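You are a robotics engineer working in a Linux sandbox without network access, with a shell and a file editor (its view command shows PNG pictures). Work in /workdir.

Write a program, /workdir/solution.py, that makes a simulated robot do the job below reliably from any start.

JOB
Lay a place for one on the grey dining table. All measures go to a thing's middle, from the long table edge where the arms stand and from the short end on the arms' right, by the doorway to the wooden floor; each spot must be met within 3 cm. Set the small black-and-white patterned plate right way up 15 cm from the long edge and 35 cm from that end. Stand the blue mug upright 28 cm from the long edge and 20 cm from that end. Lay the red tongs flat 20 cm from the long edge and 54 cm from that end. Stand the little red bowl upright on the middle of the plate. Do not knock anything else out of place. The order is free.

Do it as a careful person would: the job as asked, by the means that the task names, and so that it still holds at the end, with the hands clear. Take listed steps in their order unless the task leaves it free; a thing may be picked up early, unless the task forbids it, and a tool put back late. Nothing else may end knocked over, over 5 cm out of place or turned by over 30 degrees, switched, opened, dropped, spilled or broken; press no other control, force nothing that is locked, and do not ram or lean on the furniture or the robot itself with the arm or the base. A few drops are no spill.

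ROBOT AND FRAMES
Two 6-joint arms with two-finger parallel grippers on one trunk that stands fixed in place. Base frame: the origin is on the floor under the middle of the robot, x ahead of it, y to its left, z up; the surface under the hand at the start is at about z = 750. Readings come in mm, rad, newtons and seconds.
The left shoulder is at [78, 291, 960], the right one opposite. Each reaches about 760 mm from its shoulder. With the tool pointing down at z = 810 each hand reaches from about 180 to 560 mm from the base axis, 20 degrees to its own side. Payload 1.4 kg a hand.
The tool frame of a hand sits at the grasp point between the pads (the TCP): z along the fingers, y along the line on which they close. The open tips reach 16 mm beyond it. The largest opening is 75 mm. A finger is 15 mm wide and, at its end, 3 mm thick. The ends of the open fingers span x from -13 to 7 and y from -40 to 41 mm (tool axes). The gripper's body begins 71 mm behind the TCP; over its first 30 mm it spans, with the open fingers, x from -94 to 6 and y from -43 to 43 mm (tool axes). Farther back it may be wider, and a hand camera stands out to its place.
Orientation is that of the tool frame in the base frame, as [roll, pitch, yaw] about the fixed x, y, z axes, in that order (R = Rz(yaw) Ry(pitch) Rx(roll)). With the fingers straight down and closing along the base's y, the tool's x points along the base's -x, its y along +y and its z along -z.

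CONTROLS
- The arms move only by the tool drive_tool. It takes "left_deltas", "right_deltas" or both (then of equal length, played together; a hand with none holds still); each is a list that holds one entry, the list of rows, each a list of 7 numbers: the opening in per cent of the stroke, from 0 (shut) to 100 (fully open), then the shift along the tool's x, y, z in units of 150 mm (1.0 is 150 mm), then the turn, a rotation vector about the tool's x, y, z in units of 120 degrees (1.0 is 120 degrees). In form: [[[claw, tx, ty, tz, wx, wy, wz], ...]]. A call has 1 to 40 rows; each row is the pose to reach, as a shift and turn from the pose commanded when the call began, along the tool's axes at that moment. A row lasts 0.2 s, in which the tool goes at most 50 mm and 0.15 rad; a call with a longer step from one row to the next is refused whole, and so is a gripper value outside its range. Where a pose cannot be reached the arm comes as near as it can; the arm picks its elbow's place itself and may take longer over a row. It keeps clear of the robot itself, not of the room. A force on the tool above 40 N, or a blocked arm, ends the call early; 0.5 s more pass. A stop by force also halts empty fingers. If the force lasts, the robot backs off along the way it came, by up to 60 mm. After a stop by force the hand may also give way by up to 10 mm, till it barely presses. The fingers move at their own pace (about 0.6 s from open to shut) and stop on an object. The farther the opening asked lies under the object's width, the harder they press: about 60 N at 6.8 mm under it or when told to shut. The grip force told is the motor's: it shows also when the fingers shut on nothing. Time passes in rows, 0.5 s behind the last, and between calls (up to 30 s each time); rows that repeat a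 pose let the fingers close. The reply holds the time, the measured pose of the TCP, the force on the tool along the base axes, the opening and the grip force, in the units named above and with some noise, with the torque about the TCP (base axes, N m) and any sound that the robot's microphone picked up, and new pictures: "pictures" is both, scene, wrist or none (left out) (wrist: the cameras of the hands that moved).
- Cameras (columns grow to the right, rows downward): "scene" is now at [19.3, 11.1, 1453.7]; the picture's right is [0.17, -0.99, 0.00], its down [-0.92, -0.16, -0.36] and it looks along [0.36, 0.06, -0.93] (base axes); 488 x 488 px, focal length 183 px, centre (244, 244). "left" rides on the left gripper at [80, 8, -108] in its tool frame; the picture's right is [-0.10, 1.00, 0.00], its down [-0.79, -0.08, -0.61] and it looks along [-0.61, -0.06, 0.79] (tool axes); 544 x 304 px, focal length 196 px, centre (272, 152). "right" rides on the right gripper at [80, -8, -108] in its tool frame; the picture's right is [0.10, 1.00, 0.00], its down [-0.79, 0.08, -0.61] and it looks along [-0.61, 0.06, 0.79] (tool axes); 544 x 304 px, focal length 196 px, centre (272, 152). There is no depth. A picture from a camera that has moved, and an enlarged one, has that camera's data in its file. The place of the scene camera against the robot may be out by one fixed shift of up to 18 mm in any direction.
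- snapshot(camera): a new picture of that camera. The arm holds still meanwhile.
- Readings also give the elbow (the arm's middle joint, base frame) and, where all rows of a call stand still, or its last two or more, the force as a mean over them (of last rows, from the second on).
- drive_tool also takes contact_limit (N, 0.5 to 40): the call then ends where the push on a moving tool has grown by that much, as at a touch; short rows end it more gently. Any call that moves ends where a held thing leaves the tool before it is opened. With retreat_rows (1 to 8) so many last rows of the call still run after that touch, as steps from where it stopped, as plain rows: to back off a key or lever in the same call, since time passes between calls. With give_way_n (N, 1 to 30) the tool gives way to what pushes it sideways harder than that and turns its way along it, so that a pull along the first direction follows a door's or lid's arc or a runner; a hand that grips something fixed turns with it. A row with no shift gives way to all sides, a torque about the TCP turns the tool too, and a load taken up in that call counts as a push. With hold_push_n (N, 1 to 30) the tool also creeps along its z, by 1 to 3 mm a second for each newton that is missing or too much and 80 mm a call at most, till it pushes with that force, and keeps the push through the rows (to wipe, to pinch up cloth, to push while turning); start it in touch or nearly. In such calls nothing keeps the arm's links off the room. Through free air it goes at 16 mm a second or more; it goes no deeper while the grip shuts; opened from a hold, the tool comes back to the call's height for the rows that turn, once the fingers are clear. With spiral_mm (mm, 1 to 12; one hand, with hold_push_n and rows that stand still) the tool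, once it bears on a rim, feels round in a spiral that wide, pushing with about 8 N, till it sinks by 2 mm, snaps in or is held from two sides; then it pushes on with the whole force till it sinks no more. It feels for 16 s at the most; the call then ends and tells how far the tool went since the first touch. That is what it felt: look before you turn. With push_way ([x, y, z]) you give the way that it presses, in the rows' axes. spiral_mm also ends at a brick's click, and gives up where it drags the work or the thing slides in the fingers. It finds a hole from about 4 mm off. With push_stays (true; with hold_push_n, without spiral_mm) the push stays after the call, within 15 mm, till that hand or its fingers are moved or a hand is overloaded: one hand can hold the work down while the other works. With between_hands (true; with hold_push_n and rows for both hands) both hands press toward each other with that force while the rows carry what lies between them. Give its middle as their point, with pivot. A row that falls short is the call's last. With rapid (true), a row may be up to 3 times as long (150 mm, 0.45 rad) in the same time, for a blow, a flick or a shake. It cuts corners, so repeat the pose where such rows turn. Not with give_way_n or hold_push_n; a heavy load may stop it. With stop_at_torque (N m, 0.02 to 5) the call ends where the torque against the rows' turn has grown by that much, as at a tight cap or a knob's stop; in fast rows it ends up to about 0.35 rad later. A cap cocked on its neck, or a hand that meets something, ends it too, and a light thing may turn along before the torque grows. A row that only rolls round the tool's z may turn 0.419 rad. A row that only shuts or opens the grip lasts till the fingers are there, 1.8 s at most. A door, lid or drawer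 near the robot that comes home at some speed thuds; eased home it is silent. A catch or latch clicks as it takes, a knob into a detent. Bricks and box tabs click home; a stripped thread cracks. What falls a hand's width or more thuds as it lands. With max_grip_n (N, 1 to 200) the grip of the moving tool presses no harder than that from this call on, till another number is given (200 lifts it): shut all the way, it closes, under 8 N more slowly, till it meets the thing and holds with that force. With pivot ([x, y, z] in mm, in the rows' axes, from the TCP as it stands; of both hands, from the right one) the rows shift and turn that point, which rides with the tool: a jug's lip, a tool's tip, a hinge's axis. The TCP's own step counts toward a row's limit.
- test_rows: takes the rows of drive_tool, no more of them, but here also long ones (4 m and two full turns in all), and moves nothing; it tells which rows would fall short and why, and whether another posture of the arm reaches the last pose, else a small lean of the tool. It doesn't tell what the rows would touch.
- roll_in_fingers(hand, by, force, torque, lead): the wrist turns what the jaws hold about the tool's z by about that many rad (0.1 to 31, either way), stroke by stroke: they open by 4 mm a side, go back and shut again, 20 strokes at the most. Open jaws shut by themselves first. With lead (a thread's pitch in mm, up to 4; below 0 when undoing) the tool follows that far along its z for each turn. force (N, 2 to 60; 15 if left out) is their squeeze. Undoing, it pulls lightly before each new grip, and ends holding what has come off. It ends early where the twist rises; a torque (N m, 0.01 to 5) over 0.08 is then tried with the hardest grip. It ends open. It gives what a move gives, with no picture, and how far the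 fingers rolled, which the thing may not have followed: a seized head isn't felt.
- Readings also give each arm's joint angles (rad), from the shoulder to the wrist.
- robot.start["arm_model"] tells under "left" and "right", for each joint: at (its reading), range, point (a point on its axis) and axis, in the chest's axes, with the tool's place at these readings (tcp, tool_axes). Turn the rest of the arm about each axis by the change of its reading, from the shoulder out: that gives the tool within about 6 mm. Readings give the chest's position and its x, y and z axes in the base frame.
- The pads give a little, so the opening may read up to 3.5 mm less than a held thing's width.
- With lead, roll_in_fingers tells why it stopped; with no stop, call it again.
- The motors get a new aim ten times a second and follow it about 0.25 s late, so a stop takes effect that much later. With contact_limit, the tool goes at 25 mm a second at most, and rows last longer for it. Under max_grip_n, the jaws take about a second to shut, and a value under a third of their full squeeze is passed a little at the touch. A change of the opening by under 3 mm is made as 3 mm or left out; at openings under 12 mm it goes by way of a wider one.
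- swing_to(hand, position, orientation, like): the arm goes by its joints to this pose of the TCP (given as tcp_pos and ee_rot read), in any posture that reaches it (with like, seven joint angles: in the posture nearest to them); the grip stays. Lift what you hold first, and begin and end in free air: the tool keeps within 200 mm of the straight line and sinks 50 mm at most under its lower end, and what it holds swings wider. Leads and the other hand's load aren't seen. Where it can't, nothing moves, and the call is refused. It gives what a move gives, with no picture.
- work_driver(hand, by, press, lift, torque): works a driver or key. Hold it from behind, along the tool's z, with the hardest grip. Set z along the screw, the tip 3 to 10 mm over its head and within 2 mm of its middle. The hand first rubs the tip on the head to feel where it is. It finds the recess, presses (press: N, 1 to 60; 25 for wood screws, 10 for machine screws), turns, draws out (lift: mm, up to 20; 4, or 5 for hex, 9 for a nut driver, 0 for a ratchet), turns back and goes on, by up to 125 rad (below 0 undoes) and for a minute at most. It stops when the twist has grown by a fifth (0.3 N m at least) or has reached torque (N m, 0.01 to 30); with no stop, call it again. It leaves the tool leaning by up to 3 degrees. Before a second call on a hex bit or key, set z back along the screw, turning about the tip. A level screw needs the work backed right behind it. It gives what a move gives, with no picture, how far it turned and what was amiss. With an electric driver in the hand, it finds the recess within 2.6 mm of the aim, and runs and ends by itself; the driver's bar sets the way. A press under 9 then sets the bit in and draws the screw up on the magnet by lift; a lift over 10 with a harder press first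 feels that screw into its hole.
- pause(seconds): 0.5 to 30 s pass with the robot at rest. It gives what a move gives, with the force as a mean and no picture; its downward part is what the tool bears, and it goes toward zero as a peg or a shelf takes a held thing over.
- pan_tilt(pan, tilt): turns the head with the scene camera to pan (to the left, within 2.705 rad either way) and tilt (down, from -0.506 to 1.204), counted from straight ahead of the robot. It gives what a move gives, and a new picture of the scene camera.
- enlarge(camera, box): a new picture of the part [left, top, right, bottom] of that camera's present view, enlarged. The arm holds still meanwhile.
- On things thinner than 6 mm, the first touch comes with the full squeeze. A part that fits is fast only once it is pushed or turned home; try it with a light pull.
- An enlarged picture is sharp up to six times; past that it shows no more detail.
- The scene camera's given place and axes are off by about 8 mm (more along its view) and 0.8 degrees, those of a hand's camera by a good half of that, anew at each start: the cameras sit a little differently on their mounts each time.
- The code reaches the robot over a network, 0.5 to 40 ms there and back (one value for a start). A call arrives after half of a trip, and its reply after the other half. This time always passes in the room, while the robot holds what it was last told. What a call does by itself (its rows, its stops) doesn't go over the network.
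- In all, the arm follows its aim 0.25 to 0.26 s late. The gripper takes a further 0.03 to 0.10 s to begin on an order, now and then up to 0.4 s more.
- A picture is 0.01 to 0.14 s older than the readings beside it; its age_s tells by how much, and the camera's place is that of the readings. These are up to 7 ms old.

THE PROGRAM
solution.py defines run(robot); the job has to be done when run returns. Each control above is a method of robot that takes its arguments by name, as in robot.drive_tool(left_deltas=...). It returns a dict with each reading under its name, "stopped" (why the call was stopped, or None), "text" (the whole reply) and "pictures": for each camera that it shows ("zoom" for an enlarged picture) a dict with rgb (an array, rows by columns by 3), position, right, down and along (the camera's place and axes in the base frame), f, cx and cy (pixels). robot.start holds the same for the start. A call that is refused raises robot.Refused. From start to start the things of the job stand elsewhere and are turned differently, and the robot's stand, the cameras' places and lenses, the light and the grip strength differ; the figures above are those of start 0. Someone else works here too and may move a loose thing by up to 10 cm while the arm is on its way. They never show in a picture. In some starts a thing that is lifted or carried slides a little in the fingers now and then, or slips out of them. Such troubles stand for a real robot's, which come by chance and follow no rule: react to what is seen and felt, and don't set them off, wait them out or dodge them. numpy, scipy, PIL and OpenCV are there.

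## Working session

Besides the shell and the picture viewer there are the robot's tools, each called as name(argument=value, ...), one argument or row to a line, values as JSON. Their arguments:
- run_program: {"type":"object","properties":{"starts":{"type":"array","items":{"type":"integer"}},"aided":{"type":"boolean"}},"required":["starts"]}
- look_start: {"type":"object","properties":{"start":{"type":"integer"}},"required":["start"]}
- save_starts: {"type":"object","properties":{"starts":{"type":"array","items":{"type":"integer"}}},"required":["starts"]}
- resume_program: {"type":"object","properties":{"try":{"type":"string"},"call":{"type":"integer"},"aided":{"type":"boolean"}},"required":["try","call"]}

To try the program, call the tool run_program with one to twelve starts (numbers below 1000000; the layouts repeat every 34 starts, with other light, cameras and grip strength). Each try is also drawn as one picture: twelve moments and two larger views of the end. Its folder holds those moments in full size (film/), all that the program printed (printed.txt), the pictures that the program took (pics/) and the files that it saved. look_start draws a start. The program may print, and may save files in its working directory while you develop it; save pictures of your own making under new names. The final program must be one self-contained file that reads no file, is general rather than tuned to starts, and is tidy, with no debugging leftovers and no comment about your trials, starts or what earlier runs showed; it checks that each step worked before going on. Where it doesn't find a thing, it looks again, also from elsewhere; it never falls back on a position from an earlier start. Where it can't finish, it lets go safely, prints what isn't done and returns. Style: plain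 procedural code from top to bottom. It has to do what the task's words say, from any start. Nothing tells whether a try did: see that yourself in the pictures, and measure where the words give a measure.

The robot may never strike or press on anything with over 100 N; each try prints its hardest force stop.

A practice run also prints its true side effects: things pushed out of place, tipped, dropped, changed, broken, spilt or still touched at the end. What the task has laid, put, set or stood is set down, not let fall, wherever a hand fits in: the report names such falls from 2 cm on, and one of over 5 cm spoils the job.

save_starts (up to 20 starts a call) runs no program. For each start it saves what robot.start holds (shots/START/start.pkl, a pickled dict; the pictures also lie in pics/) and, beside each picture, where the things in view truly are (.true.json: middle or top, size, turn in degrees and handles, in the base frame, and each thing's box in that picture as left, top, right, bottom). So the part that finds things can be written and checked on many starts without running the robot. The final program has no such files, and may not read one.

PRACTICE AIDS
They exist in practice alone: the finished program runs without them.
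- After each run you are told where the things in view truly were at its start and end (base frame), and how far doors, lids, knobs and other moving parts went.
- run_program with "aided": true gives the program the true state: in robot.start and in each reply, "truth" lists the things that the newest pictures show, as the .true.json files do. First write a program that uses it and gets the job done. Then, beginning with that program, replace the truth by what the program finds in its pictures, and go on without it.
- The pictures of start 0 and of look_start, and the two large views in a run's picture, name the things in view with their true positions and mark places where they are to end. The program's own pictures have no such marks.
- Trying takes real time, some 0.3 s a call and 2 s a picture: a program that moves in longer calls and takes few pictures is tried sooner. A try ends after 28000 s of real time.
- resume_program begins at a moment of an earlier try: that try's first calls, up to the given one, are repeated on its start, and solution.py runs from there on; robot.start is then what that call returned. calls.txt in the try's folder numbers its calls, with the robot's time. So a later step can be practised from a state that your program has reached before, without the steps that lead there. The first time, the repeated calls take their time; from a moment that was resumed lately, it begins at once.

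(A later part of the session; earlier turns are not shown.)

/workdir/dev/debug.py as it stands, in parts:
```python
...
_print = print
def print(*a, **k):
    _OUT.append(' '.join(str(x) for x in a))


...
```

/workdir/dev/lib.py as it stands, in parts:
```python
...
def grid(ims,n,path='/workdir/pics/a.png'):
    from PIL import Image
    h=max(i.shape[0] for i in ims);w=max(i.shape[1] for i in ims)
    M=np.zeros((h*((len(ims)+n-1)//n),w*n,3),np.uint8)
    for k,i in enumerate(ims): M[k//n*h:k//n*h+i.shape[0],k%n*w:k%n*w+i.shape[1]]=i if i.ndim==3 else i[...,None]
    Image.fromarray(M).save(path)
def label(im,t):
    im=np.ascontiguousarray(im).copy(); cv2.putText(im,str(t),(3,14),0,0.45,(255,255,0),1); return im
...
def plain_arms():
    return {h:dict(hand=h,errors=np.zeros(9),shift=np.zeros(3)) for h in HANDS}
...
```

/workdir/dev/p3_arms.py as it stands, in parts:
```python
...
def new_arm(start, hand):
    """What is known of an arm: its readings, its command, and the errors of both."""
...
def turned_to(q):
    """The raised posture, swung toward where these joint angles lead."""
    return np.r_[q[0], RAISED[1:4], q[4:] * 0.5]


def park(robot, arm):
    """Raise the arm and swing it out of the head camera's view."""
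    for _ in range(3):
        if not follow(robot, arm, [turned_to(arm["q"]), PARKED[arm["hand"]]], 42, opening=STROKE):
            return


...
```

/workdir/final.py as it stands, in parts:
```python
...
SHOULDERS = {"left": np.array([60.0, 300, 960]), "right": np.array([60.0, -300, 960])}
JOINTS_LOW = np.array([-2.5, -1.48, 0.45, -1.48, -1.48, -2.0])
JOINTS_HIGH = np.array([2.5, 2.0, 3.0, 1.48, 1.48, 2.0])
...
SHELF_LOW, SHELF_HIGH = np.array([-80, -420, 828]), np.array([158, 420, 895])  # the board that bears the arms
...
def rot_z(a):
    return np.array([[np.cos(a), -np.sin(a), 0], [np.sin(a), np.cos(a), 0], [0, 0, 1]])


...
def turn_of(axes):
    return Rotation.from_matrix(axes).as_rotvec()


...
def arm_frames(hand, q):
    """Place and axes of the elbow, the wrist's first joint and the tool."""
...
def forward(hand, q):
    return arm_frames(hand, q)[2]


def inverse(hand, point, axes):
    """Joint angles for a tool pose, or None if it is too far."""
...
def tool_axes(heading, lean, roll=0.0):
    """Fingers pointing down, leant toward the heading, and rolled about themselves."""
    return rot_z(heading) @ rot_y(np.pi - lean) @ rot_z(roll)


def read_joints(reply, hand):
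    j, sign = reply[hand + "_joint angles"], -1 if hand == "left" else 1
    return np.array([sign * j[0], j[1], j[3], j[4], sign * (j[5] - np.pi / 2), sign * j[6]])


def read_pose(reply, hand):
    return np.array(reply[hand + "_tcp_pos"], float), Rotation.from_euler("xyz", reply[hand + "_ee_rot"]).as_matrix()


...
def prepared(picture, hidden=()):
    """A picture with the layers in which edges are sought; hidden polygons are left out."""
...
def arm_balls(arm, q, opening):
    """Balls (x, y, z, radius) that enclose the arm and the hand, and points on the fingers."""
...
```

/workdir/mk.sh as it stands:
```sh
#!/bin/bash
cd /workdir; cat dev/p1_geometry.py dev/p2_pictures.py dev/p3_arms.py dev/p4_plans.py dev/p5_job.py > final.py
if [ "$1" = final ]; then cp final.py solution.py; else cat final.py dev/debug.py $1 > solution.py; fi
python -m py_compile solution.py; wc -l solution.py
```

```bash
cd /workdir; awk '/PLAN mug/{f=1} f' runs/010_start2/trace.txt | cut -c1-175 | head -48; grep -n -i "short\|reach" runs/010_start2/calls.txt | head
```

```text
PLAN mug right lean 0 from [ 233.  -271.3    0.   750. ] to [ 448.6 -239.    -0.   750. ] n=12
   drive r t=126.3 n=12 tcp=[ 209.4 -239.4  964.7] lag=[ 0.  -0.4  0.3 -0.3 -0.3  0.2] F=[4.2 0.4 2.7] gap=40.0 gf=0.1  
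   drive r t=127.1 n=1 tcp=[ 209.3 -239.1  964.7] lag=[-0.1 -0.4  0.3 -0.3 -0.3  0.2] F=[2.5 0.4 1.3] gap=40.0 gf=0.1 {'pictures': 'wrist'} 
  look 56
  errors r [-0.4 -0.   0.5 -1.2  0.6  3. ] [10.8  2.1  2.2] hits [58 27  0 36  0] of [61 80  0 44  0] strain 1.2 tcp [ 210.3 -238.   965.1]
  sight mug [-0.3  0.4  0.   0. ]
   drive r t=129.0 n=7 tcp=[ 211.6 -238.9  899.7] lag=[ 0.2  0.5  1.1 -1.2  0.6  0.2] F=[1.3 0.6 3. ] gap=40.0 gf=0.0  
   drive r t=129.7 n=1 tcp=[ 210.8 -239.1  898.8] lag=[ 0.2  0.5  0.9 -1.1  0.6  0.1] F=[ 0.2 -0.9  1.5] gap=40.0 gf=0.0 {'pictures': 'wrist'} 
  look 58
  errors r [-0.4 -0.   0.4 -1.1  0.5  2.8] [11.3  2.4  2.6] hits [41 28  0 38  0] of [49 68  0 45  0] strain 0.6 tcp [ 211.4 -238.8  899.1]
  sight mug [-0.5  0.5  0.   0. ]
   drive r t=130.5 n=10 tcp=[ 211.4 -238.8  899.1] lag=[  0.7   7.7  11.2 -19.    0.8   0.5] F=[-0.5 -0.3  1.1] gap=40.0 gf=0.0  
   drive r t=132.8 n=12 tcp=[ 203.  -240.8  901.4] lag=[  0.3   9.6  13.2 -22.9   0.4   0.1] F=[-2.1 -0.9  0.8] gap=40.0 gf=0.0  
   drive r t=135.9 n=13 tcp=[ 201.5 -242.1  901.6] lag=[  0.4   9.4  13.2 -23.3   0.    0.2] F=[1.3 1.3 1.4] gap=40.0 gf=0.1  
   drive r t=139.1 n=13 tcp=[ 202.6 -241.4  902.3] lag=[  0.4   9.4  13.4 -23.3   0.3   0.6] F=[ 0.4 -0.2  2. ] gap=40.0 gf=0.1  
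   drive r t=139.8 n=1 tcp=[ 202.6 -241.4  902.3] lag=[  0.4   9.4  13.4 -23.3   0.3   0.6] F=[ 0.9 -0.6  0.9] gap=40.0 gf=0.2 {'pictures': 'wrist'} 
  look 60
   drive r t=141.3 n=4 tcp=[ 201.3 -242.   901.1] lag=[  0.4   9.6  13.  -23.1   0.3   0.5] F=[1.8 0.8 0.6] gap=0.0 gf=44.8  
RESULT mug the fingers shut on nothing
   drive r t=142.8 n=4 tcp=[ 201.2 -242.1  900.8] lag=[  0.4   9.4  13.  -23.1   0.3   0.6] F=[ 0.6 -0.1  0.8] gap=40.0 gf=0.1  
   drive r t=144.7 n=10 tcp=[ 204.7 -241.1 1006.4] lag=[  0.5  -1.3  13.8 -13.4   0.3   0.6] F=[-3.1  0.1 -2.9] gap=40.0 gf=0.1  
   drive r t=146.0 n=13 tcp=[ 205.  -240.9 1007.2] lag=[-44.3  15.  -17.6  -7.2   0.3  -3.1] F=[-1.3  0.1 -1.5] gap=75.1 gf=0.0  
survey {'plate': array([152.6, 343.9,   0. ]), 'tongs': array([201.6, 545.4,   1. ]), 'mug': array([ 65. , 164.4,   0. ]), 'bowl': array([466.5, 274.1,   0. ])}
PLAN mug right lean 0 from [ 233.  -271.3    0.   750. ] to [ 448.6 -239.    -0.   750. ] n=12
   drive r t=148.4 n=14 tcp=[ 201.5 -232.9 1007.5] lag=[ -5.7  -2.4   9.1 -15.3  -0.6  -3. ] F=[ 2.8 -0.5  2.2] gap=40.0 gf=0.1  
   drive r t=149.1 n=1 tcp=[ 201.5 -232.8 1007.5] lag=[ -5.7  -2.4   9.1 -15.3  -0.6  -3.1] F=[2.7 0.  1.3] gap=40.0 gf=0.1 {'pictures': 'wrist'} 
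  look 67
  errors r [-0.4 -0.   0.4 -1.2  0.5  2.9] [11.7  2.3  2.3] hits [54 26  0 44  0] of [59 80  0 50  0] strain 0.2 tcp [ 201.8 -232.7 1007.2]
  sight mug None
   drive r t=150.1 n=9 tcp=[ 201.6 -232.3 1007.2] lag=[ -5.9  -2.   27.6 -32.3  -0.7  -3.7] F=[ 1.8 -0.1  0.3] gap=40.0 gf=0.1  
   drive r t=150.8 n=1 tcp=[ 201.6 -232.3 1007.2] lag=[ -5.9  -2.   27.6 -32.3  -0.7  -3.7] F=[ 1.7 -0.9  1.3] gap=40.0 gf=0.2 {'pictures': 'wrist'} 
  look 69
  errors r [-0.4 -0.   0.4 -1.2  0.5  3. ] [11.8  2.5  2. ] hits [56 20  0 42  0] of [60 80  0 51  0] strain 0.1 tcp [ 201.7 -232.1 1006.9]
  sight mug None
RESULT mug it is no longer there
   drive r t=152.2 n=4 tcp=[ 201.3 -232.3 1006.6] lag=[ -5.9  -2.   27.4 -32.3  -0.7  -3.7] F=[2.2 0.1 1.8] gap=40.0 gf=0.0  
   drive r t=153.4 n=14 tcp=[ 201.2 -232.  1006.6] lag=[-49.8  10.5 -17.7  -7.2   0.5  -6.4] F=[ 1.4 -0.9  0.8] gap=75.1 gf=0.1  
survey {'plate': array([152.6, 343.9,   0. ]), 'tongs': array([201.6, 545.4,   1. ]), 'mug': array([ 64.9, 165. ,   4. ]), 'bowl': array([466.5, 274. ,   0. ])}
PLAN mug right lean 0 from [ 233.  -271.3    0.1  750. ] to [ 448.6 -239.    -0.   750. ] n=12
   drive r t=156.3 n=14 tcp=[ 195.6 -223.5 1005.7] lag=[ -8.4  -3.    9.  -15.    0.1  -8. ] F=[2.4 0.3 1.5] gap=40.0 gf=0.1  
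   drive r t=157.0 n=1 tcp=[ 195.6 -223.5 1005.7] lag=[ -8.4  -3.    9.  -15.    0.1  -8. ] F=[ 2.4 -0.5  1.2] gap=40.0 gf=0.0 {'pictures': 'wrist'} 
  look 77
  errors r [-0.5 -0.   0.4 -1.2  0.6  3. ] [12.1  2.7  2.4] hits [50 23  0 65  0] of [59 80  0 69  0] strain 0.2 tcp [ 196.1 -223.1 1006. ]
  sight mug [-0.2 -0.6  0.   0. ]
   drive r t=158.0 n=9 tcp=[ 194.8 -222.7 1005.7] lag=[ -8.7  -3.1  27.5 -32.1   1.3  -8.4] F=[ 2.4 -0.9  1.1] gap=40.0 gf=0.1  
   drive r t=158.7 n=1 tcp=[ 194.8 -222.7 1005.7] lag=[ -8.7  -3.1  27.5 -32.1   1.3  -8.4] F=[ 3.  -0.3  0.6] gap=40.0 gf=0.1 {'pictures': 'wrist'} 
  look 79
  errors r [-0.5 -0.   0.4 -1.1  0.7  3. ] [11.8  2.5  2.5] hits [50 24  0 60  0] of [54 80  0 68  0] strain 0.2 tcp [ 194.6 -223.1 1005.8]
```

```bash
cd /workdir; for s in 1 3 6 20 27; do grep survey runs/010_start$s/trace.txt | tail -1; done; tail -8 runs/010_start11/trace.txt | cut -c1-200; ls runs/010_start2; head -5 runs/010_start2/calls.txt | cut -c1-300
```

```text
survey {'plate': array([150.5, 345.1,   0. ]), 'tongs': array([202.8, 540.7,   1. ]), 'mug': array([275.2, 199.5,  -4. ])}
survey {'plate': array([147.9, 350.7,   0. ]), 'tongs': array([193.1, 541.4,   0. ]), 'mug': array([277.8, 196.4,  -4. ])}
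survey {'plate': array([150.7, 352.4,   0. ]), 'tongs': array([202.3, 543.7,  -1. ]), 'mug': array([274.6, 195.1, -20. ])}
survey {'plate': array([154.8, 348. ,   0. ]), 'tongs': array([201.3, 539.2,   0. ]), 'mug': array([274.3, 195.1,  -8. ])}
survey {'plate': array([151.1, 349.3,   0. ]), 'tongs': array([199.5, 539.3,  -1. ]), 'mug': array([273.3, 203. ,  -4. ])}
  look 66
  errors l [-0.5  0.1  0.1 -4.1 -0.5  0.5] [-1.7 16.   0.4] hits [ 0 28 36 27 18] of [ 0 80 80 51 29] strain 17.8 tcp [548.4  48.3 940.4]
  sight bowl [-0.1  0.4  0.   0. ]
RESULT bowl out of reach
   drive l t=143.1 n=4 tcp=[548.4  48.3 940.4] lag=[-0.   0.8 -0.6 -0.8  0.2  0.3] F=[-6.2  2.2 -0.9] gap=39.8 gf=0.0  
   drive l t=147.8 n=21 tcp=[ 239.3  484.1 1034.6] lag=[ 0.4  0.4 -0.4  0.  -0.2  0.2] F=[-0.6 -1.8 -0.8] gap=74.8 gf=0.0  
survey {'plate': array([154. , 350.9,   0. ]), 'tongs': array([200.1, 540.8,  -1. ]), 'mug': array([275.6, 194.9,  -8. ]), 'bowl': array([423.1, 290.9,   0. ])}
Not done: ['bowl']
calls.txt
film
film.png
log.pkl
pics
printed.txt
solution.py
trace.txt
1 2.7 s drive_tool
2 5.0 s drive_tool
3 6.3 s pan_tilt
4 6.3 s enlarge
5 6.4 s enlarge
```

```bash
cd /workdir; grep -n " 129\.\| 130\.\| 127\." runs/010_start2/calls.txt; cat > dev/x1.py <<'E'


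def run(robot):
    S = robot.start
    h = 'right'
    point, axes = read_pose(S, h)
    _print(point, np.degrees(read_joints(S, h)))
    def rows(poses): return [[[53, *axes.T @ (p - point) / 150, *turn_of(axes.T @ r) / np.radians(120)] for p, r in poses]]
    for dx in (0, 10, 20, 30, 40, 60):
        r = robot.test_rows(right_deltas=np.array(rows([(point + [dx, 0, 0], axes)] + [(point + [dx, 0, -d], axes) for d in (10, 20, 40, 60)])).tolist())
        _print(dx, {k: v for k, v in r.items() if k not in ('pictures',)})
    r = robot.drive_tool(right_deltas=np.array(rows([(point + [0, 0, -d], axes) for d in (10, 20, 40, 60)])).tolist(), pictures='scene')
    _print(r['stopped'], r['text'][:900], list(r))
E
./mk.sh dev/x1.py
```

```text
91:91 127.1 s drive_tool
92:92 129.0 s drive_tool
93:93 129.7 s drive_tool
94:94 130.5 s drive_tool
1065 solution.py
```

resume_program(
  try="010_start2",
  call=93,
)

```text
start 2: the program ran to its end; ended at 130 s after 7 calls; force stops 0; side effects: none; picture: runs/011_start2/film.png
truly, at the start (base frame, mm): side plate middle [430.0, 50.0, 758.0], turned 0.0 degrees; dining table middle [638.0, 240.0, 375.0], turned 0.0 degrees; mug middle [242.0, -275.0, 797.0], turned 0.0 degrees; tongs middle [394.0, 252.0, 765.0], turned 0.0 degrees; ramekin middle [635.0, -166.0, 773.0], turned 74.0 degrees
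truly, at the end (base frame, mm): side plate middle [321.0, -95.0, 758.0], turned 1.0 degrees; dining table middle [638.0, 240.0, 375.0], turned 0.0 degrees; mug middle [242.0, -275.0, 797.0], turned 0.0 degrees; tongs middle [374.0, 114.0, 765.0], turned 2.0 degrees; ramekin middle [635.0, -166.0, 773.0], turned 74.0 degrees; rag ball middle [386.0, 779.0, 808.0]
xes)", 'right hand would fall short': "row 2, 3, 4, 5 (row 2: the arm would meet the robot's body; short by 10.0 mm and 0.0 rad; no clear posture reaches the last pose from here; it does with the tool turned by [-0.227, 0.122, 0.0] rad about the base axes)"}
10 {'stopped': None, 'text': "right hand would fall short: row 4, 5 (row 4: the arm would meet the robot's body; short by 14.0 mm and 0.0 rad; no clear posture reaches the last pose from here; it does with the tool turned by [-0.244, -0.087, 0.0] rad about the base axes)", 'right hand would fall short': "row 4, 5 (row 4: the arm would meet the robot's body; short by 14.0 mm and 0.0 rad; no clear posture reaches the last pose from here; it does with the tool turned by [-0.244, -0.087, 0.0] rad about the base axes)"}
20 {'stopped': None, 'text': 'every row is in reach', 'every row is in reach': ''}
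30 {'stopped': None, 'text': 'every row is in reach', 'every row is in reach': ''}
40 {'stopped': None, 'text': 'every row is in reach', 'every row is in reach': ''}
60 {'stopped': None, 'text': 'every row is in reach', 'every row is in reach': ''}
None time: 130.4
left_tcp_pos: [246.3, 456.3, 1035.1]
left_ee_rot: [-3.135, 0.1, -2.449]
left_ft_force: [-1.2, -1.9, -1.6]
left_torque: [0.04, 0.03, 0.04]
left_finger_gap: 75.1
left_grip_force: 0.0
left_joint angles: [-0.702, -0.012, 0.0, 1.604, 1.45, 1.564, -0.009]
left_elbow: [73.1, 311.0, 1224.0]
right_tcp_pos: [201.2, -242.9, 897.0]
right_ee_rot: [3.131, -0.021, -2.824]
right_ft_force: [0.6, -0.7, 1.2]
right_torque: [0.05, 0.08, -0.01]
right_finger_gap: 40.0
right_grip_force: 0.1
right_joint angles: [0.36, -0.22, 0.0, 2.36, 1.023, 1.559, 0.044]
right_elbow: [25.0, -312.9, 1217.9]
right hand out of reach, approached as far as the arm can: row 1 (row 1: the arm would meet the robot's body; short by 10.0 mm and 0.0 rad)
right joints allow a turn about the tool's z of: [2.094, -2.269]
chest position: [0.0, 0.0, 960.0]
chest axes: [[1.0, 0.0, 0.0], [0.0, 1.0, 0.0], [0.0, 0.0, 1.0]]
head pan, t ['stopped', 'text', 'time', 'left_tcp_pos', 'left_ee_rot', 'left_ft_force', 'left_torque', 'left_finger_gap', 'left_grip_force', 'left_joint angles', 'left_elbow', 'right_tcp_pos', 'right_ee_rot', 'right_ft_force', 'right_torque', 'right_finger_gap', 'right_grip_force', 'right_joint angles', 'right_elbow', 'right hand out of reach, approached as far as the arm can', "right joints allow a turn about the tool's z of", 'chest position', 'chest axes', 'head pan, tilt', 'pictures']
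```

```bash
cd /workdir; cat > dev/x1.py <<'E'


def run(robot):
    import re
    h = 'right'
    arm = new_arm(robot.start, 'left'); park(robot, arm)
    arm = new_arm(robot.start, h); park(robot, arm)
    point, axes = forward(h, arm['command'])
    def rows(poses): return np.array([[[53, *axes.T @ (p - point) / 150, *turn_of(axes.T @ r) / np.radians(120)] for p, r in poses]]).tolist()
    rng = np.random.default_rng(1); out = []
    while len(out) < 260:
        y = rng.uniform(-420, 150)
        if len(out) % 2: R = tool_axes(np.radians(rng.uniform(40, 140)), np.radians(65), rng.choice([-1, 1]) * np.pi / 2); z = rng.uniform(775, 830)
        else: R = tool_axes(np.radians(rng.uniform(-90, 150)), np.radians(rng.choice([0, 15, 30, 45]))); z = rng.uniform(775, 900)
        line = [(np.array([x, y, z]), R) for x in np.arange(380, 120, -8.0)]
        qs = [inverse(h, *p) for p in line]
        ok = [q is not None and (q > JOINTS_LOW).all() and (q < JOINTS_HIGH).all() for q in qs]
        line = [p for p, o in zip(line, ok) if o]; qs = [q for q, o in zip(qs, ok) if o]
        if len(line) < 10: continue
        head = [forward(h, q) for q in np.linspace(turned_to(qs[0]), qs[0], 4)[:-1]]
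        r = robot.test_rows(right_deltas=rows(head + line))
        out.append((qs, r['text']))
    pickle.dump(out, open('self.pkl', 'wb'))
E
./mk.sh dev/x1.py
```

```text
1075 solution.py
```

run_program(
  starts=[2],
  aided=true,
)

```text
start 2: the program ran to its end; ended at 8 s after 262 calls; force stops 0; side effects: none; picture: runs/012_start2/film.png
truly, at the start (base frame, mm): side plate middle [430.0, 50.0, 758.0], turned 0.0 degrees; dining table middle [638.0, 240.0, 375.0], turned 0.0 degrees; mug middle [242.0, -275.0, 797.0], turned 0.0 degrees; tongs middle [394.0, 252.0, 765.0], turned 0.0 degrees; ramekin middle [635.0, -166.0, 773.0], turned 74.0 degrees
truly, at the end (base frame, mm): side plate middle [430.0, 50.0, 758.0], turned 0.0 degrees; dining table middle [638.0, 240.0, 375.0], turned 0.0 degrees; mug middle [242.0, -275.0, 797.0], turned 0.0 degrees; tongs middle [394.0, 252.0, 765.0], turned 0.0 degrees; ramekin middle [635.0, -166.0, 773.0], turned 74.0 degrees; rag ball middle [386.0, 779.0, 808.0]
```

```bash
cd /workdir; cat > dev/t0.py <<'E'
exec(open('/workdir/dev/lib.py').read())
import re,collections
O=pickle.load(open('/workdir/runs/012_start2/self.pkl','rb'))
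arm=plain_arms()['right']
why=collections.Counter(); rec=[]
def gaps(q):
    body,f=arm_balls(arm,q,40); b=np.vstack([body,f])
    out=np.maximum(np.maximum(SHELF_LOW-b[:,:3],b[:,:3]-SHELF_HIGH),0); g=np.linalg.norm(out,axis=1)-b[:,3]
    el=arm_frames('right',q)[0][0]; sh=SHOULDERS['right']
    line=np.vstack([np.linspace(sh-[0,0,60],sh,5),np.linspace(sh+rot_z(q[0])@[20,0,0],el,20)])
    hand=np.vstack([body[:11],f]); d=np.linalg.norm(hand[:,None,:3]-line,axis=-1)-hand[:,3:]
    i,j=np.unravel_index(d.argmin(),d.shape)
    return g.min(),g.argmin(),d.min(),i,j
for qs,t in O:
    m=re.search(r'\(row (\d+): ([^;]*);',t)
    why[m.group(2) if m else t]+=1
    k=int(m.group(1))-4 if m else len(qs)
    if k>0: rec.append((0,*gaps(qs[k-1])))
    if m and 0<k: rec.append((1,*gaps(qs[k])))
    elif m: print('early',k,t[:120],np.degrees(qs[0]))
print(why)
rec=np.array(rec); bad=rec[rec[:,0]==1]; good=rec[rec[:,0]==0]
print(len(bad),len(good))
print('bad sorted by shelf gap');print(bad[np.argsort(-bad[:,1])][:60,1:].round())
print('good min',np.sort(good[:,1])[:20],np.sort(good[:,3])[:20])
E
python dev/t0.py | tr '\n' ' ' | cut -c1-3800
```

```text
early 0 right hand would fall short: row 4, 5, 6, 7, 8, 9, 10, 11, 12, 13, 14, 15, 16 (row 4: the arm would meet the robot's bod [-44.4  31.5 148.5  55.6 -41.6 114.5] early 0 right hand would fall short: row 4, 5, 6, 7, 8, 9, 10, 11, 12, 13, 14, 15, 16 (row 4: the arm would meet the robot's bod [-35.3  32.2 146.   57.5 -41.5 114.4] early -3 right hand would fall short: row 1, 24, 25, 26, 27, 28, 29, 30, 31, 32, 33, 34, 35, 36 (row 1: joint 4 at its end (1 is  [ 33.8  62.   77.3  12.  -61.2  32.1] early -3 right hand would fall short: row 1, 21, 22, 23, 24, 25, 26, 27, 28, 29, 30, 31, 32, 33, 34, 35, 36 (row 1: joint 4 at it [ 24.6  43.5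 111.  -13.3 -57.2  43.7] early -3 right hand would fall short: row 1, 22, 23, 24, 25, 26, 27, 28, 29, 30, 31, 32, 33, 34, 35, 36 (row 1: joint 4 at its en [ 37.   60.9  82.1  -4.5 -55.6  47.1] early 0 right hand would fall short: row 4, 5, 6, 7, 8, 9, 10, 11, 12, 13, 14 (row 4: the arm would meet the robot's body; short [-86.8  45.2 137.9  53.4 -39.9 112.9] early -3 right hand would fall short: row 1, 17, 18, 19, 20, 21, 22, 23, 24, 25, 26, 27, 28, 29, 30, 31, 32, 33, 34, 35, 36 (row  [ 33.1  44.8 114.7 -34.2 -43.   64.2] early 0 right hand would fall short: row 4, 5, 6, 7, 8, 9, 10, 11, 12, 13, 14, 15, 16 (row 4: the arm would meet the robot's bod [-77.7  44.1 139.   53.1 -40.5 113.4] early -1 right hand would fall short: row 3, 4, 5, 6, 7, 8, 9, 10, 11, 12, 13, 14, 15, 16, 17 (row 3: joint 6 at its end (1 is at [  58.    46.9  138.6  -61.3  -41.4 -114.3] early 0 right hand would fall short: row 4, 5, 6, 7, 8, 9, 10, 11, 12, 13, 14, 15, 16, 17, 18, 19 (row 4: the arm would meet the [-43.5  41.1 139.3  55.2 -41.6 114.4] early -1 right hand would fall short: row 3, 4, 5, 6, 7, 8, 9, 10, 11, 12, 13, 14 (row 3: joint 6 at its end (1 is at the shoulde [  59.9   40.5  145.1  -61.5  -41.1 -114. ] early 0 right hand would fall short: row 4, 5, 6, 7, 8, 9, 10, 11, 12, 13, 14 (row 4: the arm would meet the robot's body; short [-39.   41.3 150.2  44.2 -41.4 114.3] early 0 right hand would fall short: row 4, 5, 6, 7, 8, 9, 10, 11, 12, 13, 14 (row 4: the arm would meet the robot's body; short [-42.8  43.  150.2  43.  -40.5 113.5] early 0 right hand would fall short: row 4, 5, 6, 7, 8, 9, 10, 11, 12, 13 (row 4: joint 6 at its end (1 is at the shoulder); sho [  31.    37.8  149.6  -65.3  -37.3 -110.8] early -3 right hand would fall short: row 1, 19, 20, 21, 22, 23, 24, 25, 26, 27, 28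, 29, 30, 31 (row 1: joint 4 at its end (1 is  [ 26.1  52.1 111.4 -26.7 -54.6  49. ] early 0 right hand would fall short: row 4, 5, 6, 7, 8, 9, 10, 11, 12, 13, 14 (row 4: the arm would meet the robot's body; short [-86.8  33.8 148.   54.2 -41.  113.9] early 0 right hand would fall short: row 4, 5, 6, 7, 8, 9, 10, 11, 12, 13, 14, 15, 16, 17, 18, 19, 20, 21, 22, 23, 24, 25, 26, 2 [  43.9   43.9  132.6  -57.   -30.8 -106.2] early 0 right hand would fall short: row 4, 5, 6, 7, 8, 9, 10, 11, 12, 13, 14, 15, 16, 17, 18, 19, 20 (row 4: joint 6 at its end [  40.8   49.8  130.8  -58.2  -37.7 -111.1] early -3 right hand would fall short: row 1, 18, 19, 20, 21, 22, 23, 24, 25, 26, 27, 28, 29, 30, 31, 32, 33, 34, 35, 36 (row 1: j [ 39.7  58.2  96.3 -29.7 -42.2  64.9] early -3 right hand would fall short: row 1, 29, 30, 31, 32, 33, 34, 35, 36 (row 1: joint 4 at its end (1 is at the shoulder); sh [ 32.9  80.7  36.6  64.2 -65.   -1.7] early 0 right hand would fall short: row 4, 5, 6, 7, 8, 9, 10, 11, 12, 13, 14, 15, 16 (row 4: joint 6 at its end (1 is at the sh [  41.1   44.4  139.8  -65.4  -28.8 -104.9] early -3 right hand would fall short: row 1, 17, 18, 19, 20, 21, 22, 23, 24, 25, 26, 27, 28, 29 (row 1: joint 4 at its end (1 is  [ 28.2  46.7 120.8 -40.4 -45.5  61.7] early -3 right hand would fall short: row 1, 17, 18, 19, 20, 21, 22, 23, 24, 25,
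```

```bash
cd /workdir; python - <<'E'
s=open('dev/t0.py').read()
s=s[:s.index('for qs,t in O:')]+'''
for qs,t in O:
    m=re.search(r'short: row ([\\d, ]+) \\(row \\d+: ([^;]*);',t)
    rows=[int(x)-4 for x in m.group(1).split(',') if int(x)>3] if m else []
    k=rows[0] if rows else len(qs)
    if k==0: continue
    rec.append((0,*gaps(qs[k-1]),0))
    if rows: rec.append((1,*gaps(qs[k]),np.degrees(qs[k][4])))
rec=np.array(rec); bad=rec[rec[:,0]==1]; good=rec[rec[:,0]==0]
print(len(bad),len(good))
for r in bad[np.argsort(-bad[:,1])][:70:2,1:].round().astype(int): print(list(map(int,r)),end=' ')
print('\\nbad shelf gaps',np.percentile(bad[:,1],[0,10,25,50,75,90,100]))
print('good min',np.sort(good[:,1])[:20],np.sort(good[:,3])[:20])
'''
open('dev/t0.py','w').write(s)
E
python dev/t0.py
```

```text
220 240
[38, 10, 42, 10, 5, 0] [29, 10, 43, 10, 5, 7] [26, 0, 157, 26, 0, -6] [24, 38, 40, 10, 6, 0] [22, 5, 286, 7, 23, -7] [22, 1, 218, 7, 9, -38] [21, 0, 135, 0, 0, -29] [20, 0, 145, 0, 0, -28] [19, 10, 216, 10, 11, -65] [19, 20, 138, 12, 0, -24] [17, 1, 108, 7, 5, 0] [16, 42, 122, 10, 0, 11] [15, 10, 239, 7, 11, -10] [15, 21, 262, 7, 15, -37] [14, 10, 244, 7, 13, 45] [13, 27, 279, 7, 24, -20] [13, 29, 87, 10, 5, 0] [11, 27, 256, 10, 18, -9] [9, 29, 110, 5, 5, -14] [8, 42, 102, 4, 5, 0] [8, 20, 140, 15, 0, -34] [7, 29, 218, 10, 5, -18] [7, 20, 202, 10, 12, -65] [7, 10, 116, 7, 5, 23] [6, 21, 263, 7, 20, -45] [6, 0, 150, 0, 0, -26] [6, 29, 198, 10, 17, 0] [6, 29, 164, 10, 0, -21] [5, 42, 154, 0, 5, 0] [5, 42, 96, 10, 5, 0] [5, 10, 51, 10, 5, 11] [4, 25, 116, 10, 5, -24] [4, 10, 123, 10, 0, -65] [3, 40, 147, 26, 0, 1] [3, 29, 93, 10, 6, 0] 
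bad shelf gaps [-26.8 -17.4  -8.3  -2.1   5.5  16.1  38.4]
good min [-26.  -26.  -26.  -26.  -26.  -26.  -26.  -26.  -26.  -25.4 -25.  -24.9 -24.4 -22.7 -21.2 -20.7 -19.6 -19.3 -18.8 -18.1] [27.4 45.  45.  45.1 46.8 47.5 49.6 49.9 50.  55.1 57.  57.4 58.3 59.4 61.1 64.4 66.5 66.9 67.9 72.5]
```

```bash
cd /workdir; for s in 20 27; do grep -B16 -A6 "RESULT tongs the fingers" runs/010_start$s/trace.txt | grep -v pictures| cut -c1-170; done; for s in 0 3 6 11 13 18; do echo start $s; grep -B24 -A8 "RESULT .* no longer" runs/010_start$s/trace.txt | grep "PLAN\|sight\|survey\|errors" | cut -c1-170; done
```

```text
  look 11
  errors l [-0.4 -0.   0.7  0.9 -1.   0.3] [2.8 3.3 4. ] hits [48  0 20 22 23] of [51  0 80 37 43] strain 3.9 tcp [433.4 220.7 905.7]
  sight tongs [2. 0. 0. 0.]
   drive l t=19.3 n=7 tcp=[438.  226.2 838.4] lag=[ 0.3  0.6  0.4 -0.4 -0.2  0.4] F=[-0.4 -1.   2.1] gap=75.0 gf=0.0  
  look 13
  errors l [-0.5  0.   0.7  1.1 -1.   0.4] [2.8 3.  3.6] hits [46  0 27 17 18] of [49  0 80 32 22] strain 0.6 tcp [437.9 226.  837.8]
  sight tongs [2. 0. 0. 0.]
   drive l t=22.7 n=10 tcp=[437.  221.5 776.1] lag=[ 0.1  1.1  0.6 -1.4 -0.3  0.3] F=[-0.7 -0.5  5.1] gap=74.9 gf=0.0  
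   drive l t=24.1 n=4 tcp=[437.5 221.8 775.3] lag=[ 0.7  1.5  0.6 -1.9 -0.6  0.3] F=[-1.8 -2.8  7.4] gap=74.8 gf=0.0  
   drive l t=25.4 n=4 tcp=[437.4 222.2 774.9] lag=[ 0.9  1.9  0.5 -2.3 -0.8  0.3] F=[-4.8 -3.7  8. ] gap=74.8 gf=0.0  
   drive l t=26.7 n=4 tcp=[438.  222.7 774.9] lag=[ 1.   2.3  0.5 -2.7 -0.9  0.4] F=[-4.3 -2.3  9.3] gap=74.7 gf=0.1  
  look 15
   drive l t=29.2 n=4 tcp=[443.3 228.2 770.5] lag=[ 0.2  1.5  0.5 -1.1 -0.7 -0. ] F=[-3.   0.   6.1] gap=0.0 gf=42.1  
RESULT tongs the fingers shut on nothing
   drive l t=31.4 n=4 tcp=[444.5 219.  772.9] lag=[ 0.6  1.8  0.6 -0.8 -2.7  0.3] F=[-1.1 -1.4  0.6] gap=74.9 gf=0.0  
   drive l t=33.7 n=9 tcp=[450.4 224.2 826.4] lag=[ 0.3 -0.9 -0.3  0.1 -0.4  0.2] F=[-0.8 -0.1 -1.9] gap=75.0 gf=0.1  
   drive l t=35.6 n=7 tcp=[452.2 223.  896.2] lag=[-0.  -0.7 -0.6  0.4  0.4 -0.3] F=[-0.5  0.5 -2.6] gap=75.0 gf=0.1  
   drive l t=39.2 n=15 tcp=[ 251.5  457.2 1042.4] lag=[ 0.3 -0.5  0.5 -0.1  0.4  0.2] F=[1.6 0.9 1.7] gap=75.0 gf=0.1  
survey {'plate': array([225.8, 482.2,   0. ]), 'tongs': array([307.3, 672.1, -18. ]), 'mug': array([233. , 125.3,   0. ]), 'bowl': array([399.6, 338.3,   0. ])}
PLAN tongs left lean 0 from [482.  280.   -0.3 750. ] to [528.8 390.6  -0.3 750. ] n=8
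survey {'plate': array([151. , 349.3,   0. ]), 'tongs': array([261.6, 866.4,  -6. ]), 'mug': array([ 73.1, 133.5,   0. ]), 'bowl': array([423.8, 431.8,   0. ])}
PLAN tongs left lean 0 from [433.7 470.7  -0.1 750. ] to [373.3 144.5   0.  750. ] n=18
   drive l t=92.1 n=12 tcp=[391.5 475.1 901.7] lag=[ 0.   0.9 -0.5 -0.2 -0.2  0.9] F=[-3.4 -1.   1.1] gap=75.0 gf=0.1  
  look 41
  errors l [ 0.6 -0.1  0.1 -2.   1.9 -2.2] [3.3 0.8 1.8] hits [ 0  0 30 17  3] of [ 0  0 80 28  7] strain 2.8 tcp [392.9 475.3 902.2]
  sight tongs [5. 1. 0. 0.]
   drive l t=95.1 n=7 tcp=[388.9 475.  836.5] lag=[-0.1  1.   0.1 -0.2 -0.4  0.6] F=[-0.3 -0.3  1.9] gap=75.0 gf=0.0  
  look 43
  errors l [ 0.7 -0.1  0.1 -1.9  2.  -2.2] [3.2 0.9 1.5] hits [ 0  0 32  3  2] of [ 0  0 80  5  3] strain 0.1 tcp [388.7 474.9 836.2]
  sight tongs [4. 1. 0. 0.]
   drive l t=98.6 n=10 tcp=[392.4 476.6 771.1] lag=[-0.2  1.  -0.2 -0.1 -0.4 -0.2] F=[-0.9 -0.7  1.1] gap=75.0 gf=0.0  
  look 45
   drive l t=101.1 n=4 tcp=[391.5 476.3 769.4] lag=[-0.2  0.7 -0.2 -0.1 -0.3 -0.1] F=[-1.6 -0.5  2.1] gap=0.0 gf=44.3  
RESULT tongs the fingers shut on nothing
   drive l t=102.9 n=4 tcp=[391.9 476.5 769.8] lag=[-0.2  0.7 -0.1 -0.1 -0.3 -0.1] F=[-3.1 -1.6  1.3] gap=74.9 gf=0.2  
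   drive l t=105.2 n=9 tcp=[392.5 476.7 832.4] lag=[-0.1 -1.1 -0.4  0.2 -0.2 -0.1] F=[-0.5  0.2 -1.5] gap=74.9 gf=0.1  
   drive l t=107.0 n=6 tcp=[392.8 476.6 904.9] lag=[ 0.  -0.5 -0.6  0.4 -0.   0.2] F=[ 2.8  0.7 -0.7] gap=74.9 gf=0.0  
   drive l t=109.9 n=12 tcp=[ 248.9  462.  1035.7] lag=[ 0.1  0.2 -0.3  0.2  0.2 -0.2] F=[ 0.5 -0.5 -1.9] gap=74.9 gf=0.1  
survey {'plate': array([151. , 349.3,   0. ]), 'tongs': array([273.8, 770.8,  12. ]), 'mug': array([ 73.2, 133.4,   0. ]), 'bowl': array([423.7, 431.8,   0. ])}
PLAN tongs left lean 15 from [448.2 376.2   0.2 750. ] to [373.3 144.5   0.  750. ] n=14
start 0
survey {'plate': array([153.8, 347.7,   0. ]), 'tongs': array([195.6, 540.4,   0. ]), 'mug': array([152.8,  75.9,   0. ]), 'bowl': array([441.9, 291.2,   0. ])}
PLAN mug right lean 15 from [ 324.  -267.4    0.   750. ] to [ 450.9 -142.9    0.   750. ] n=10
  errors r [ 0.1 -0.2  0.2 -3.5 -0.2 -3.3] [ 9.9 -5.1  1. ] hits [76 46 17 55 13] of [80 80 80 57 16] strain 0.4 tcp [ 302.  -238.7  967.8]
  sight mug [-0.2  0.   0.   0. ]
  errors r [ 0.1 -0.3  0.1 -3.5 -0.2 -3.3] [10.5 -4.3  1.3] hits [59  1 27 58  2] of [71 72 79 60  2] strain 1.1 tcp [ 298.2 -239.1  894.5]
  sight mug None
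survey {'plate': array([153.8, 347.7,   0. ]), 'tongs': array([195.6, 540.4,   0. ]), 'mug': array([210. , 100.8,   0. ]), 'bowl': array([441.9, 291.2,   0. ])}
PLAN mug right lean 15 from [ 381.2 -242.2    0.   750. ] to [ 450.9 -142.9    0.   750. ] n=8
start 3
survey {'plate': array([271.8, 515.2,   0. ]), 'tongs': array([291. , 740.2,   0. ]), 'mug': array([204.9, 114.1,   0. ]), 'bowl': array([403.3, 283.1,   0. ])}
  errors l [-0.2 -0.   0.5 -0.3 -1.2  2.7] [  5.1 -13.9   1.6] hits [64  0 15 31 17] of [70  0 38 37 18] strain 5.0 tcp [345.5 188.7 954.1]
  errors r [ 0.1 -0.1  0.6  0.3  1.6 -0.3] [  1.9 -18.3   2.5] hits [46 27 28 23  3] of [55 50 80 25 17] strain 5.2 tcp [ 262.  -114.5 1001.3]
PLAN tongs left lean 0 from [469.9 374.1   0.  750. ] to [486.9 505.8   0.  750. ] n=8
  errors l [-0.6 -0.1  0.6 -0.1 -0.9  2. ] [  5.8 -15.1   1.8] hits [76  0 22 21 15] of [80  0 67 27 17] strain 2.9 tcp [431.9 368.1 908.2]
  sight tongs [-1.  0.  0.  0.]
  errors l [-0.6 -0.   0.7 -0.1 -0.8  1.9] [  5.7 -17.    1.7] hits [58  0 13  5  3] of [67  0 23 10  6] strain 1.3 tcp [423.5 375.5 836.8]
  sight tongs None
survey {'plate': array([271.8, 515.2,   0. ]), 'tongs': array([250.9, 694.6,  18. ]), 'mug': array([204.8, 114.1,   0. ]), 'bowl': array([403.3, 283.1,   0. ])}
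PLAN tongs left lean 15 from [431.4 330.1   0.3 750. ] to [441.9 506.1   0.3 750. ] n=10
start 6
survey {'plate': array([266. , 535.8,   0. ]), 'tongs': array([275.6, 661.4,   0. ]), 'mug': array([168.5, 183.2,   0. ]), 'bowl': array([441.1, 361.5,   0. ])}
  errors l [ 0.1 -0.1  0.5 -1.1  0.9 -0.7] [ 1.6  7.4 -1.1] hits [72 36  9 35 13] of [79 64 14 41 14] strain 1.8 tcp [ 303.5  141.3 1013.3]
  errors r [-0.  -0.   0.4 -1.6  1.6  0.5] [-1.7  6.4  0.1] hits [51 48 26 30  3] of [63 80 80 31 14] strain 3.0 tcp [ 267.   -58.6 1016.5]
PLAN mug right lean 15 from [ 276.1 -197.7    0.   750. ] to [ 516.6 -193.1    0.   750. ] n=14
  errors r [-0.4 -0.   0.4 -2.   1.7  0.3] [-3.7  6.6  0.4] hits [28 49 32  0 27] of [34 80 80  0 29] strain 1.7 tcp [ 235.7 -194.4  967.9]
  sight mug [ 0.1 -0.2  0.   0. ]
  errors r [-0.4 -0.   0.4 -2.1  1.8  0.1] [-4.   6.8  0.8] hits [23  0 37  0 24] of [32 72 80  0 25] strain 0.3 tcp [ 236.9 -197.7  895.8]
  sight mug None
survey {'plate': array([266. , 535.8,   0. ]), 'tongs': array([275.6, 661.4,   0. ]), 'mug': array([144.5, 105.3,   0. ]), 'bowl': array([441.1, 361.5,   0. ])}
PLAN mug right lean 0 from [ 251.3 -275.4    0.   750. ] to [ 516.2 -238.1   -0.5  750. ] n=14
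start 11
survey {'plate': array([154. , 350.9,   0. ]), 'tongs': array([128.6, 611.3,   0. ]), 'mug': array([ 44.9, 115.8,   0. ]), 'bowl': array([423. , 290.8,   0. ])}
PLAN tongs left lean 15 from [404.1 332.    0.  750. ] to [475.  260.3  -0.  750. ] n=6
  errors l [-0.3  0.   0.4 -4.9 -0.4  0.1] [ 1.5 12.2  1. ] hits [72  0 10 21  9] of [80  0 28 38 13] strain 3.0 tcp [363.6 332.  902.9]
  sight tongs [2. 1. 0. 0.]
  errors l [-0.3  0.   0.3 -4.8 -0.3  0.1] [ 2.1 12.2  1.2] hits [55  0  7 18  8] of [60  0 45 34 12] strain 0.2 tcp [363.2 333.5 837.2]
  sight tongs None
survey {'plate': array([154. , 350.9,   0. ]), 'tongs': array([133.6, 681. , -22. ]), 'mug': array([ 44.9, 115.8,   0. ]), 'bowl': array([423.1, 290.9,   0. ])}
PLAN tongs left lean 0 from [406.6 401.   -0.4 750. ] to [475.  260.3  -0.  750. ] n=10
start 13
survey {'plate': array([143.5, 342.8,   0. ]), 'tongs': array([215.3, 866.5,  -4. ]), 'mug': array([131.5,  99.3,   0. ]), 'bowl': array([428.4, 445.4,   0. ])}
PLAN tongs left lean 0 from [344.8 479.1  -0.1 750. ] to [329.6 152.8  -0.  750. ] n=18
  errors l [-0.4 -0.   0.2  0.4 -0.3  3.9] [ 8.5 11.3 -0.9] hits [ 0  0 26 10  7] of [ 0  0 80 30  8] strain 0.5 tcp [299.5 479.  901.9]
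  sight tongs [ 3.  1. -0.  0.]
  errors l [-0.4 -0.   0.3  0.4 -0.1  3.9] [ 8.6 11.2 -0.2] hits [ 0  0 32  1  0] of [ 0  0 80  4  0] strain 0.7 tcp [301.2 483.7 837.6]
  sight tongs None
survey {'plate': array([143.5, 342.7,   0. ]), 'tongs': array([271. , 946.5, -29. ]), 'mug': array([131.6,  99.3,   0. ]), 'bowl': array([428.5, 445.4,   0. ])}
PLAN tongs left lean 0 from [397.3 558.6  -0.5 750. ] to [329.6 152.8  -0.  750. ] n=22
start 18
survey {'plate': array([152.2, 347.4,   0. ]), 'tongs': array([196.6, 544.2,   1. ]), 'mug': array([278.2, 200. ,   0. ]), 'bowl': array([402.6, 388.6,   0. ])}
PLAN bowl right lean 58 from [659.1 -12.8   0.  750. ] to [408.6 -53.8  -0.  754. ] n=14
  errors r [ 0.3  0.2  0.5 -0.1  2.1  1. ] [-14.3 -15.3   3.6] hits [ 0  0  0  0 67] of [ 0  0 27  0 67] strain 4.5 tcp [682.1 -44.3 913.6]
  sight bowl None
  errors r [ 0.7  0.4  0.4 -0.5  2.2  1.1] [-15.2 -14.2   2.6] hits [ 0  0 26  0 68] of [ 0  0 80  0 68] strain 3.1 tcp [675.6 -46.5 848. ]
  sight bowl None
survey {'plate': array([152.1, 347.3,   0. ]), 'tongs': array([196.6, 544.2,   1. ]), 'mug': array([278.2, 200. ,   0. ]), 'bowl': array([402.7, 388.6,   0. ])}
PLAN bowl right lean 58 from [659.2 -12.8   0.  750. ] to [408.6 -53.9  -0.  754. ] n=14
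```

```bash
cd /workdir; cat > dev/t0.py <<'E'
exec(open('/workdir/dev/lib.py').read())
def prep(c):
    p=prepared(c); p['clear']=c['clear']; return p
ims=[]
for f in sorted(glob.glob('/workdir/runs/010_start*/log.pkl')):
    L=pickle.load(open(f,'rb')); s=f.split('_start')[1].split('/')[0]
    i=0
    while i<len(L)-4:
        if all(L[i+k]['tag']=='look' for k in range(5)):
            a,b=prep(L[i+1]['cam']),prep(L[i+3]['cam'])
            m=[(np.maximum(c['red'],c['blue']*0.7)>0.45)[:200,100:440] for c in (a,b)]
            iou=(m[0]&m[1]).sum()/max(1,(m[0]|m[1]).sum())
            print(s,i,round(iou,2),[L[i+k]['gap'] for k in range(1,5)],end=' || ')
            if iou<0.75 and L[i+1]['gap']>4.5: ims+= [label(cv2.resize(L[i+k]['cam']['rgb'],(326,182)),f'{s} {i+k}') for k in (1,3)]
            i+=5
        else: i+=1
print(len(ims)); grid(ims[:24],4)
E
python dev/t0.py
```

```text
0 15 0.01 [3.8, 3.8, 3.8, 3.6] || 0 30 0.81 [12.0, 12.0, 12.0, 12.0] || 0 55 0.88 [6.0, 6.0, 6.0, 6.0] || 0 70 0.85 [6.8, 6.6, 6.6, 6.6] || 1 15 0.79 [12.6, 12.6, 12.6, 12.6] || 1 30 0.02 [3.1, 3.1, 3.1, 3.1] || 1 59 0.86 [12.6, 12.6, 12.6, 12.6] || 1 74 0.89 [6.3, 6.3, 6.3, 6.3] || 1 89 0.63 [6.3, 6.3, 6.3, 6.3] || 11 15 0.0 [3.8, 3.8, 3.8, 3.8] || 11 40 0.88 [12.5, 12.5, 12.5, 12.5] || 11 55 0.87 [6.0, 6.0, 6.0, 6.0] || 13 15 0.78 [12.4, 12.4, 12.4, 12.4] || 13 30 0.41 [3.2, 3.1, 2.9, 2.9] || 13 55 0.84 [12.4, 12.4, 12.4, 12.4] || 13 70 0.18 [5.0, 4.9, 4.9, 4.9] || 18 15 0.24 [3.2, 3.2, 3.2, 3.2] || 18 30 0.9 [12.2, 12.2, 12.2, 12.2] || 18 45 0.9 [6.4, 6.4, 6.4, 6.4] || 18 70 0.55 [8.2, 8.2, 8.2, 8.2] || 2 15 0.71 [12.2, 12.2, 11.9, 11.9] || 2 30 0.0 [3.2, 3.2, 3.2, 3.2] || 2 45 0.52 [12.5, 12.5, 12.5, 12.5] || 20 26 0.89 [12.3, 12.3, 12.4, 12.3] || 20 41 0.03 [3.6, 3.6, 3.6, 3.6] || 20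 56 0.72 [12.4, 12.4, 12.4, 12.4] || 20 71 0.78 [6.0, 6.0, 6.0, 6.0] || 20 86 0.63 [5.5, 5.5, 5.0, 5.0] || 22 15 0.01 [3.1, 3.1, 3.1, 2.7] || 22 30 0.72 [12.5, 12.5, 12.5, 12.5] || 22 45 0.75 [6.2, 6.2, 6.2, 6.2] || 22 60 0.56 [6.6, 6.6, 6.6, 6.6] || 27 15 0.8 [12.5, 12.5, 12.5, 12.5] || 27 30 0.02 [3.5, 3.5, 3.5, 3.4] || 27 56 0.79 [12.2, 12.2, 12.3, 12.2] || 27 71 0.34 [7.7, 7.7, 7.7, 7.7] || 27 86 0.76 [6.4, 6.2, 6.2, 6.2] || 3 25 0.85 [12.2, 12.2, 12.2, 12.2] || 3 40 0.01 [3.2, 3.2, 3.2, 3.2] || 3 55 0.83 [12.2, 12.2, 12.2, 12.2] || 3 70 0.9 [6.5, 6.5, 6.5, 6.5] || 3 85 0.57 [6.1, 6.1, 6.1, 6.1] || 6 25 0.61 [7.0, 6.8, 6.8, 6.8] || 6 40 0.01 [3.1, 3.1, 3.1, 3.1] || 6 55 0.86 [12.8, 12.8, 12.8, 12.8] || 6 70 0.7 [5.9, 5.9, 5.9, 5.9] || 6 85 0.64 [6.2, 6.2, 6.2, 6.2] || 9 15 0.28 [3.2, 3.2, 3.2, 3.2] || 9 30 0.31 [12.2, 12.2, 12.2, 12.2] || 9 45 0.79 [5.7, 5.7, 5.7, 5.7] || 9 60 0.68 [5.7, 5.7, 5.7, 5.7] || 32
```

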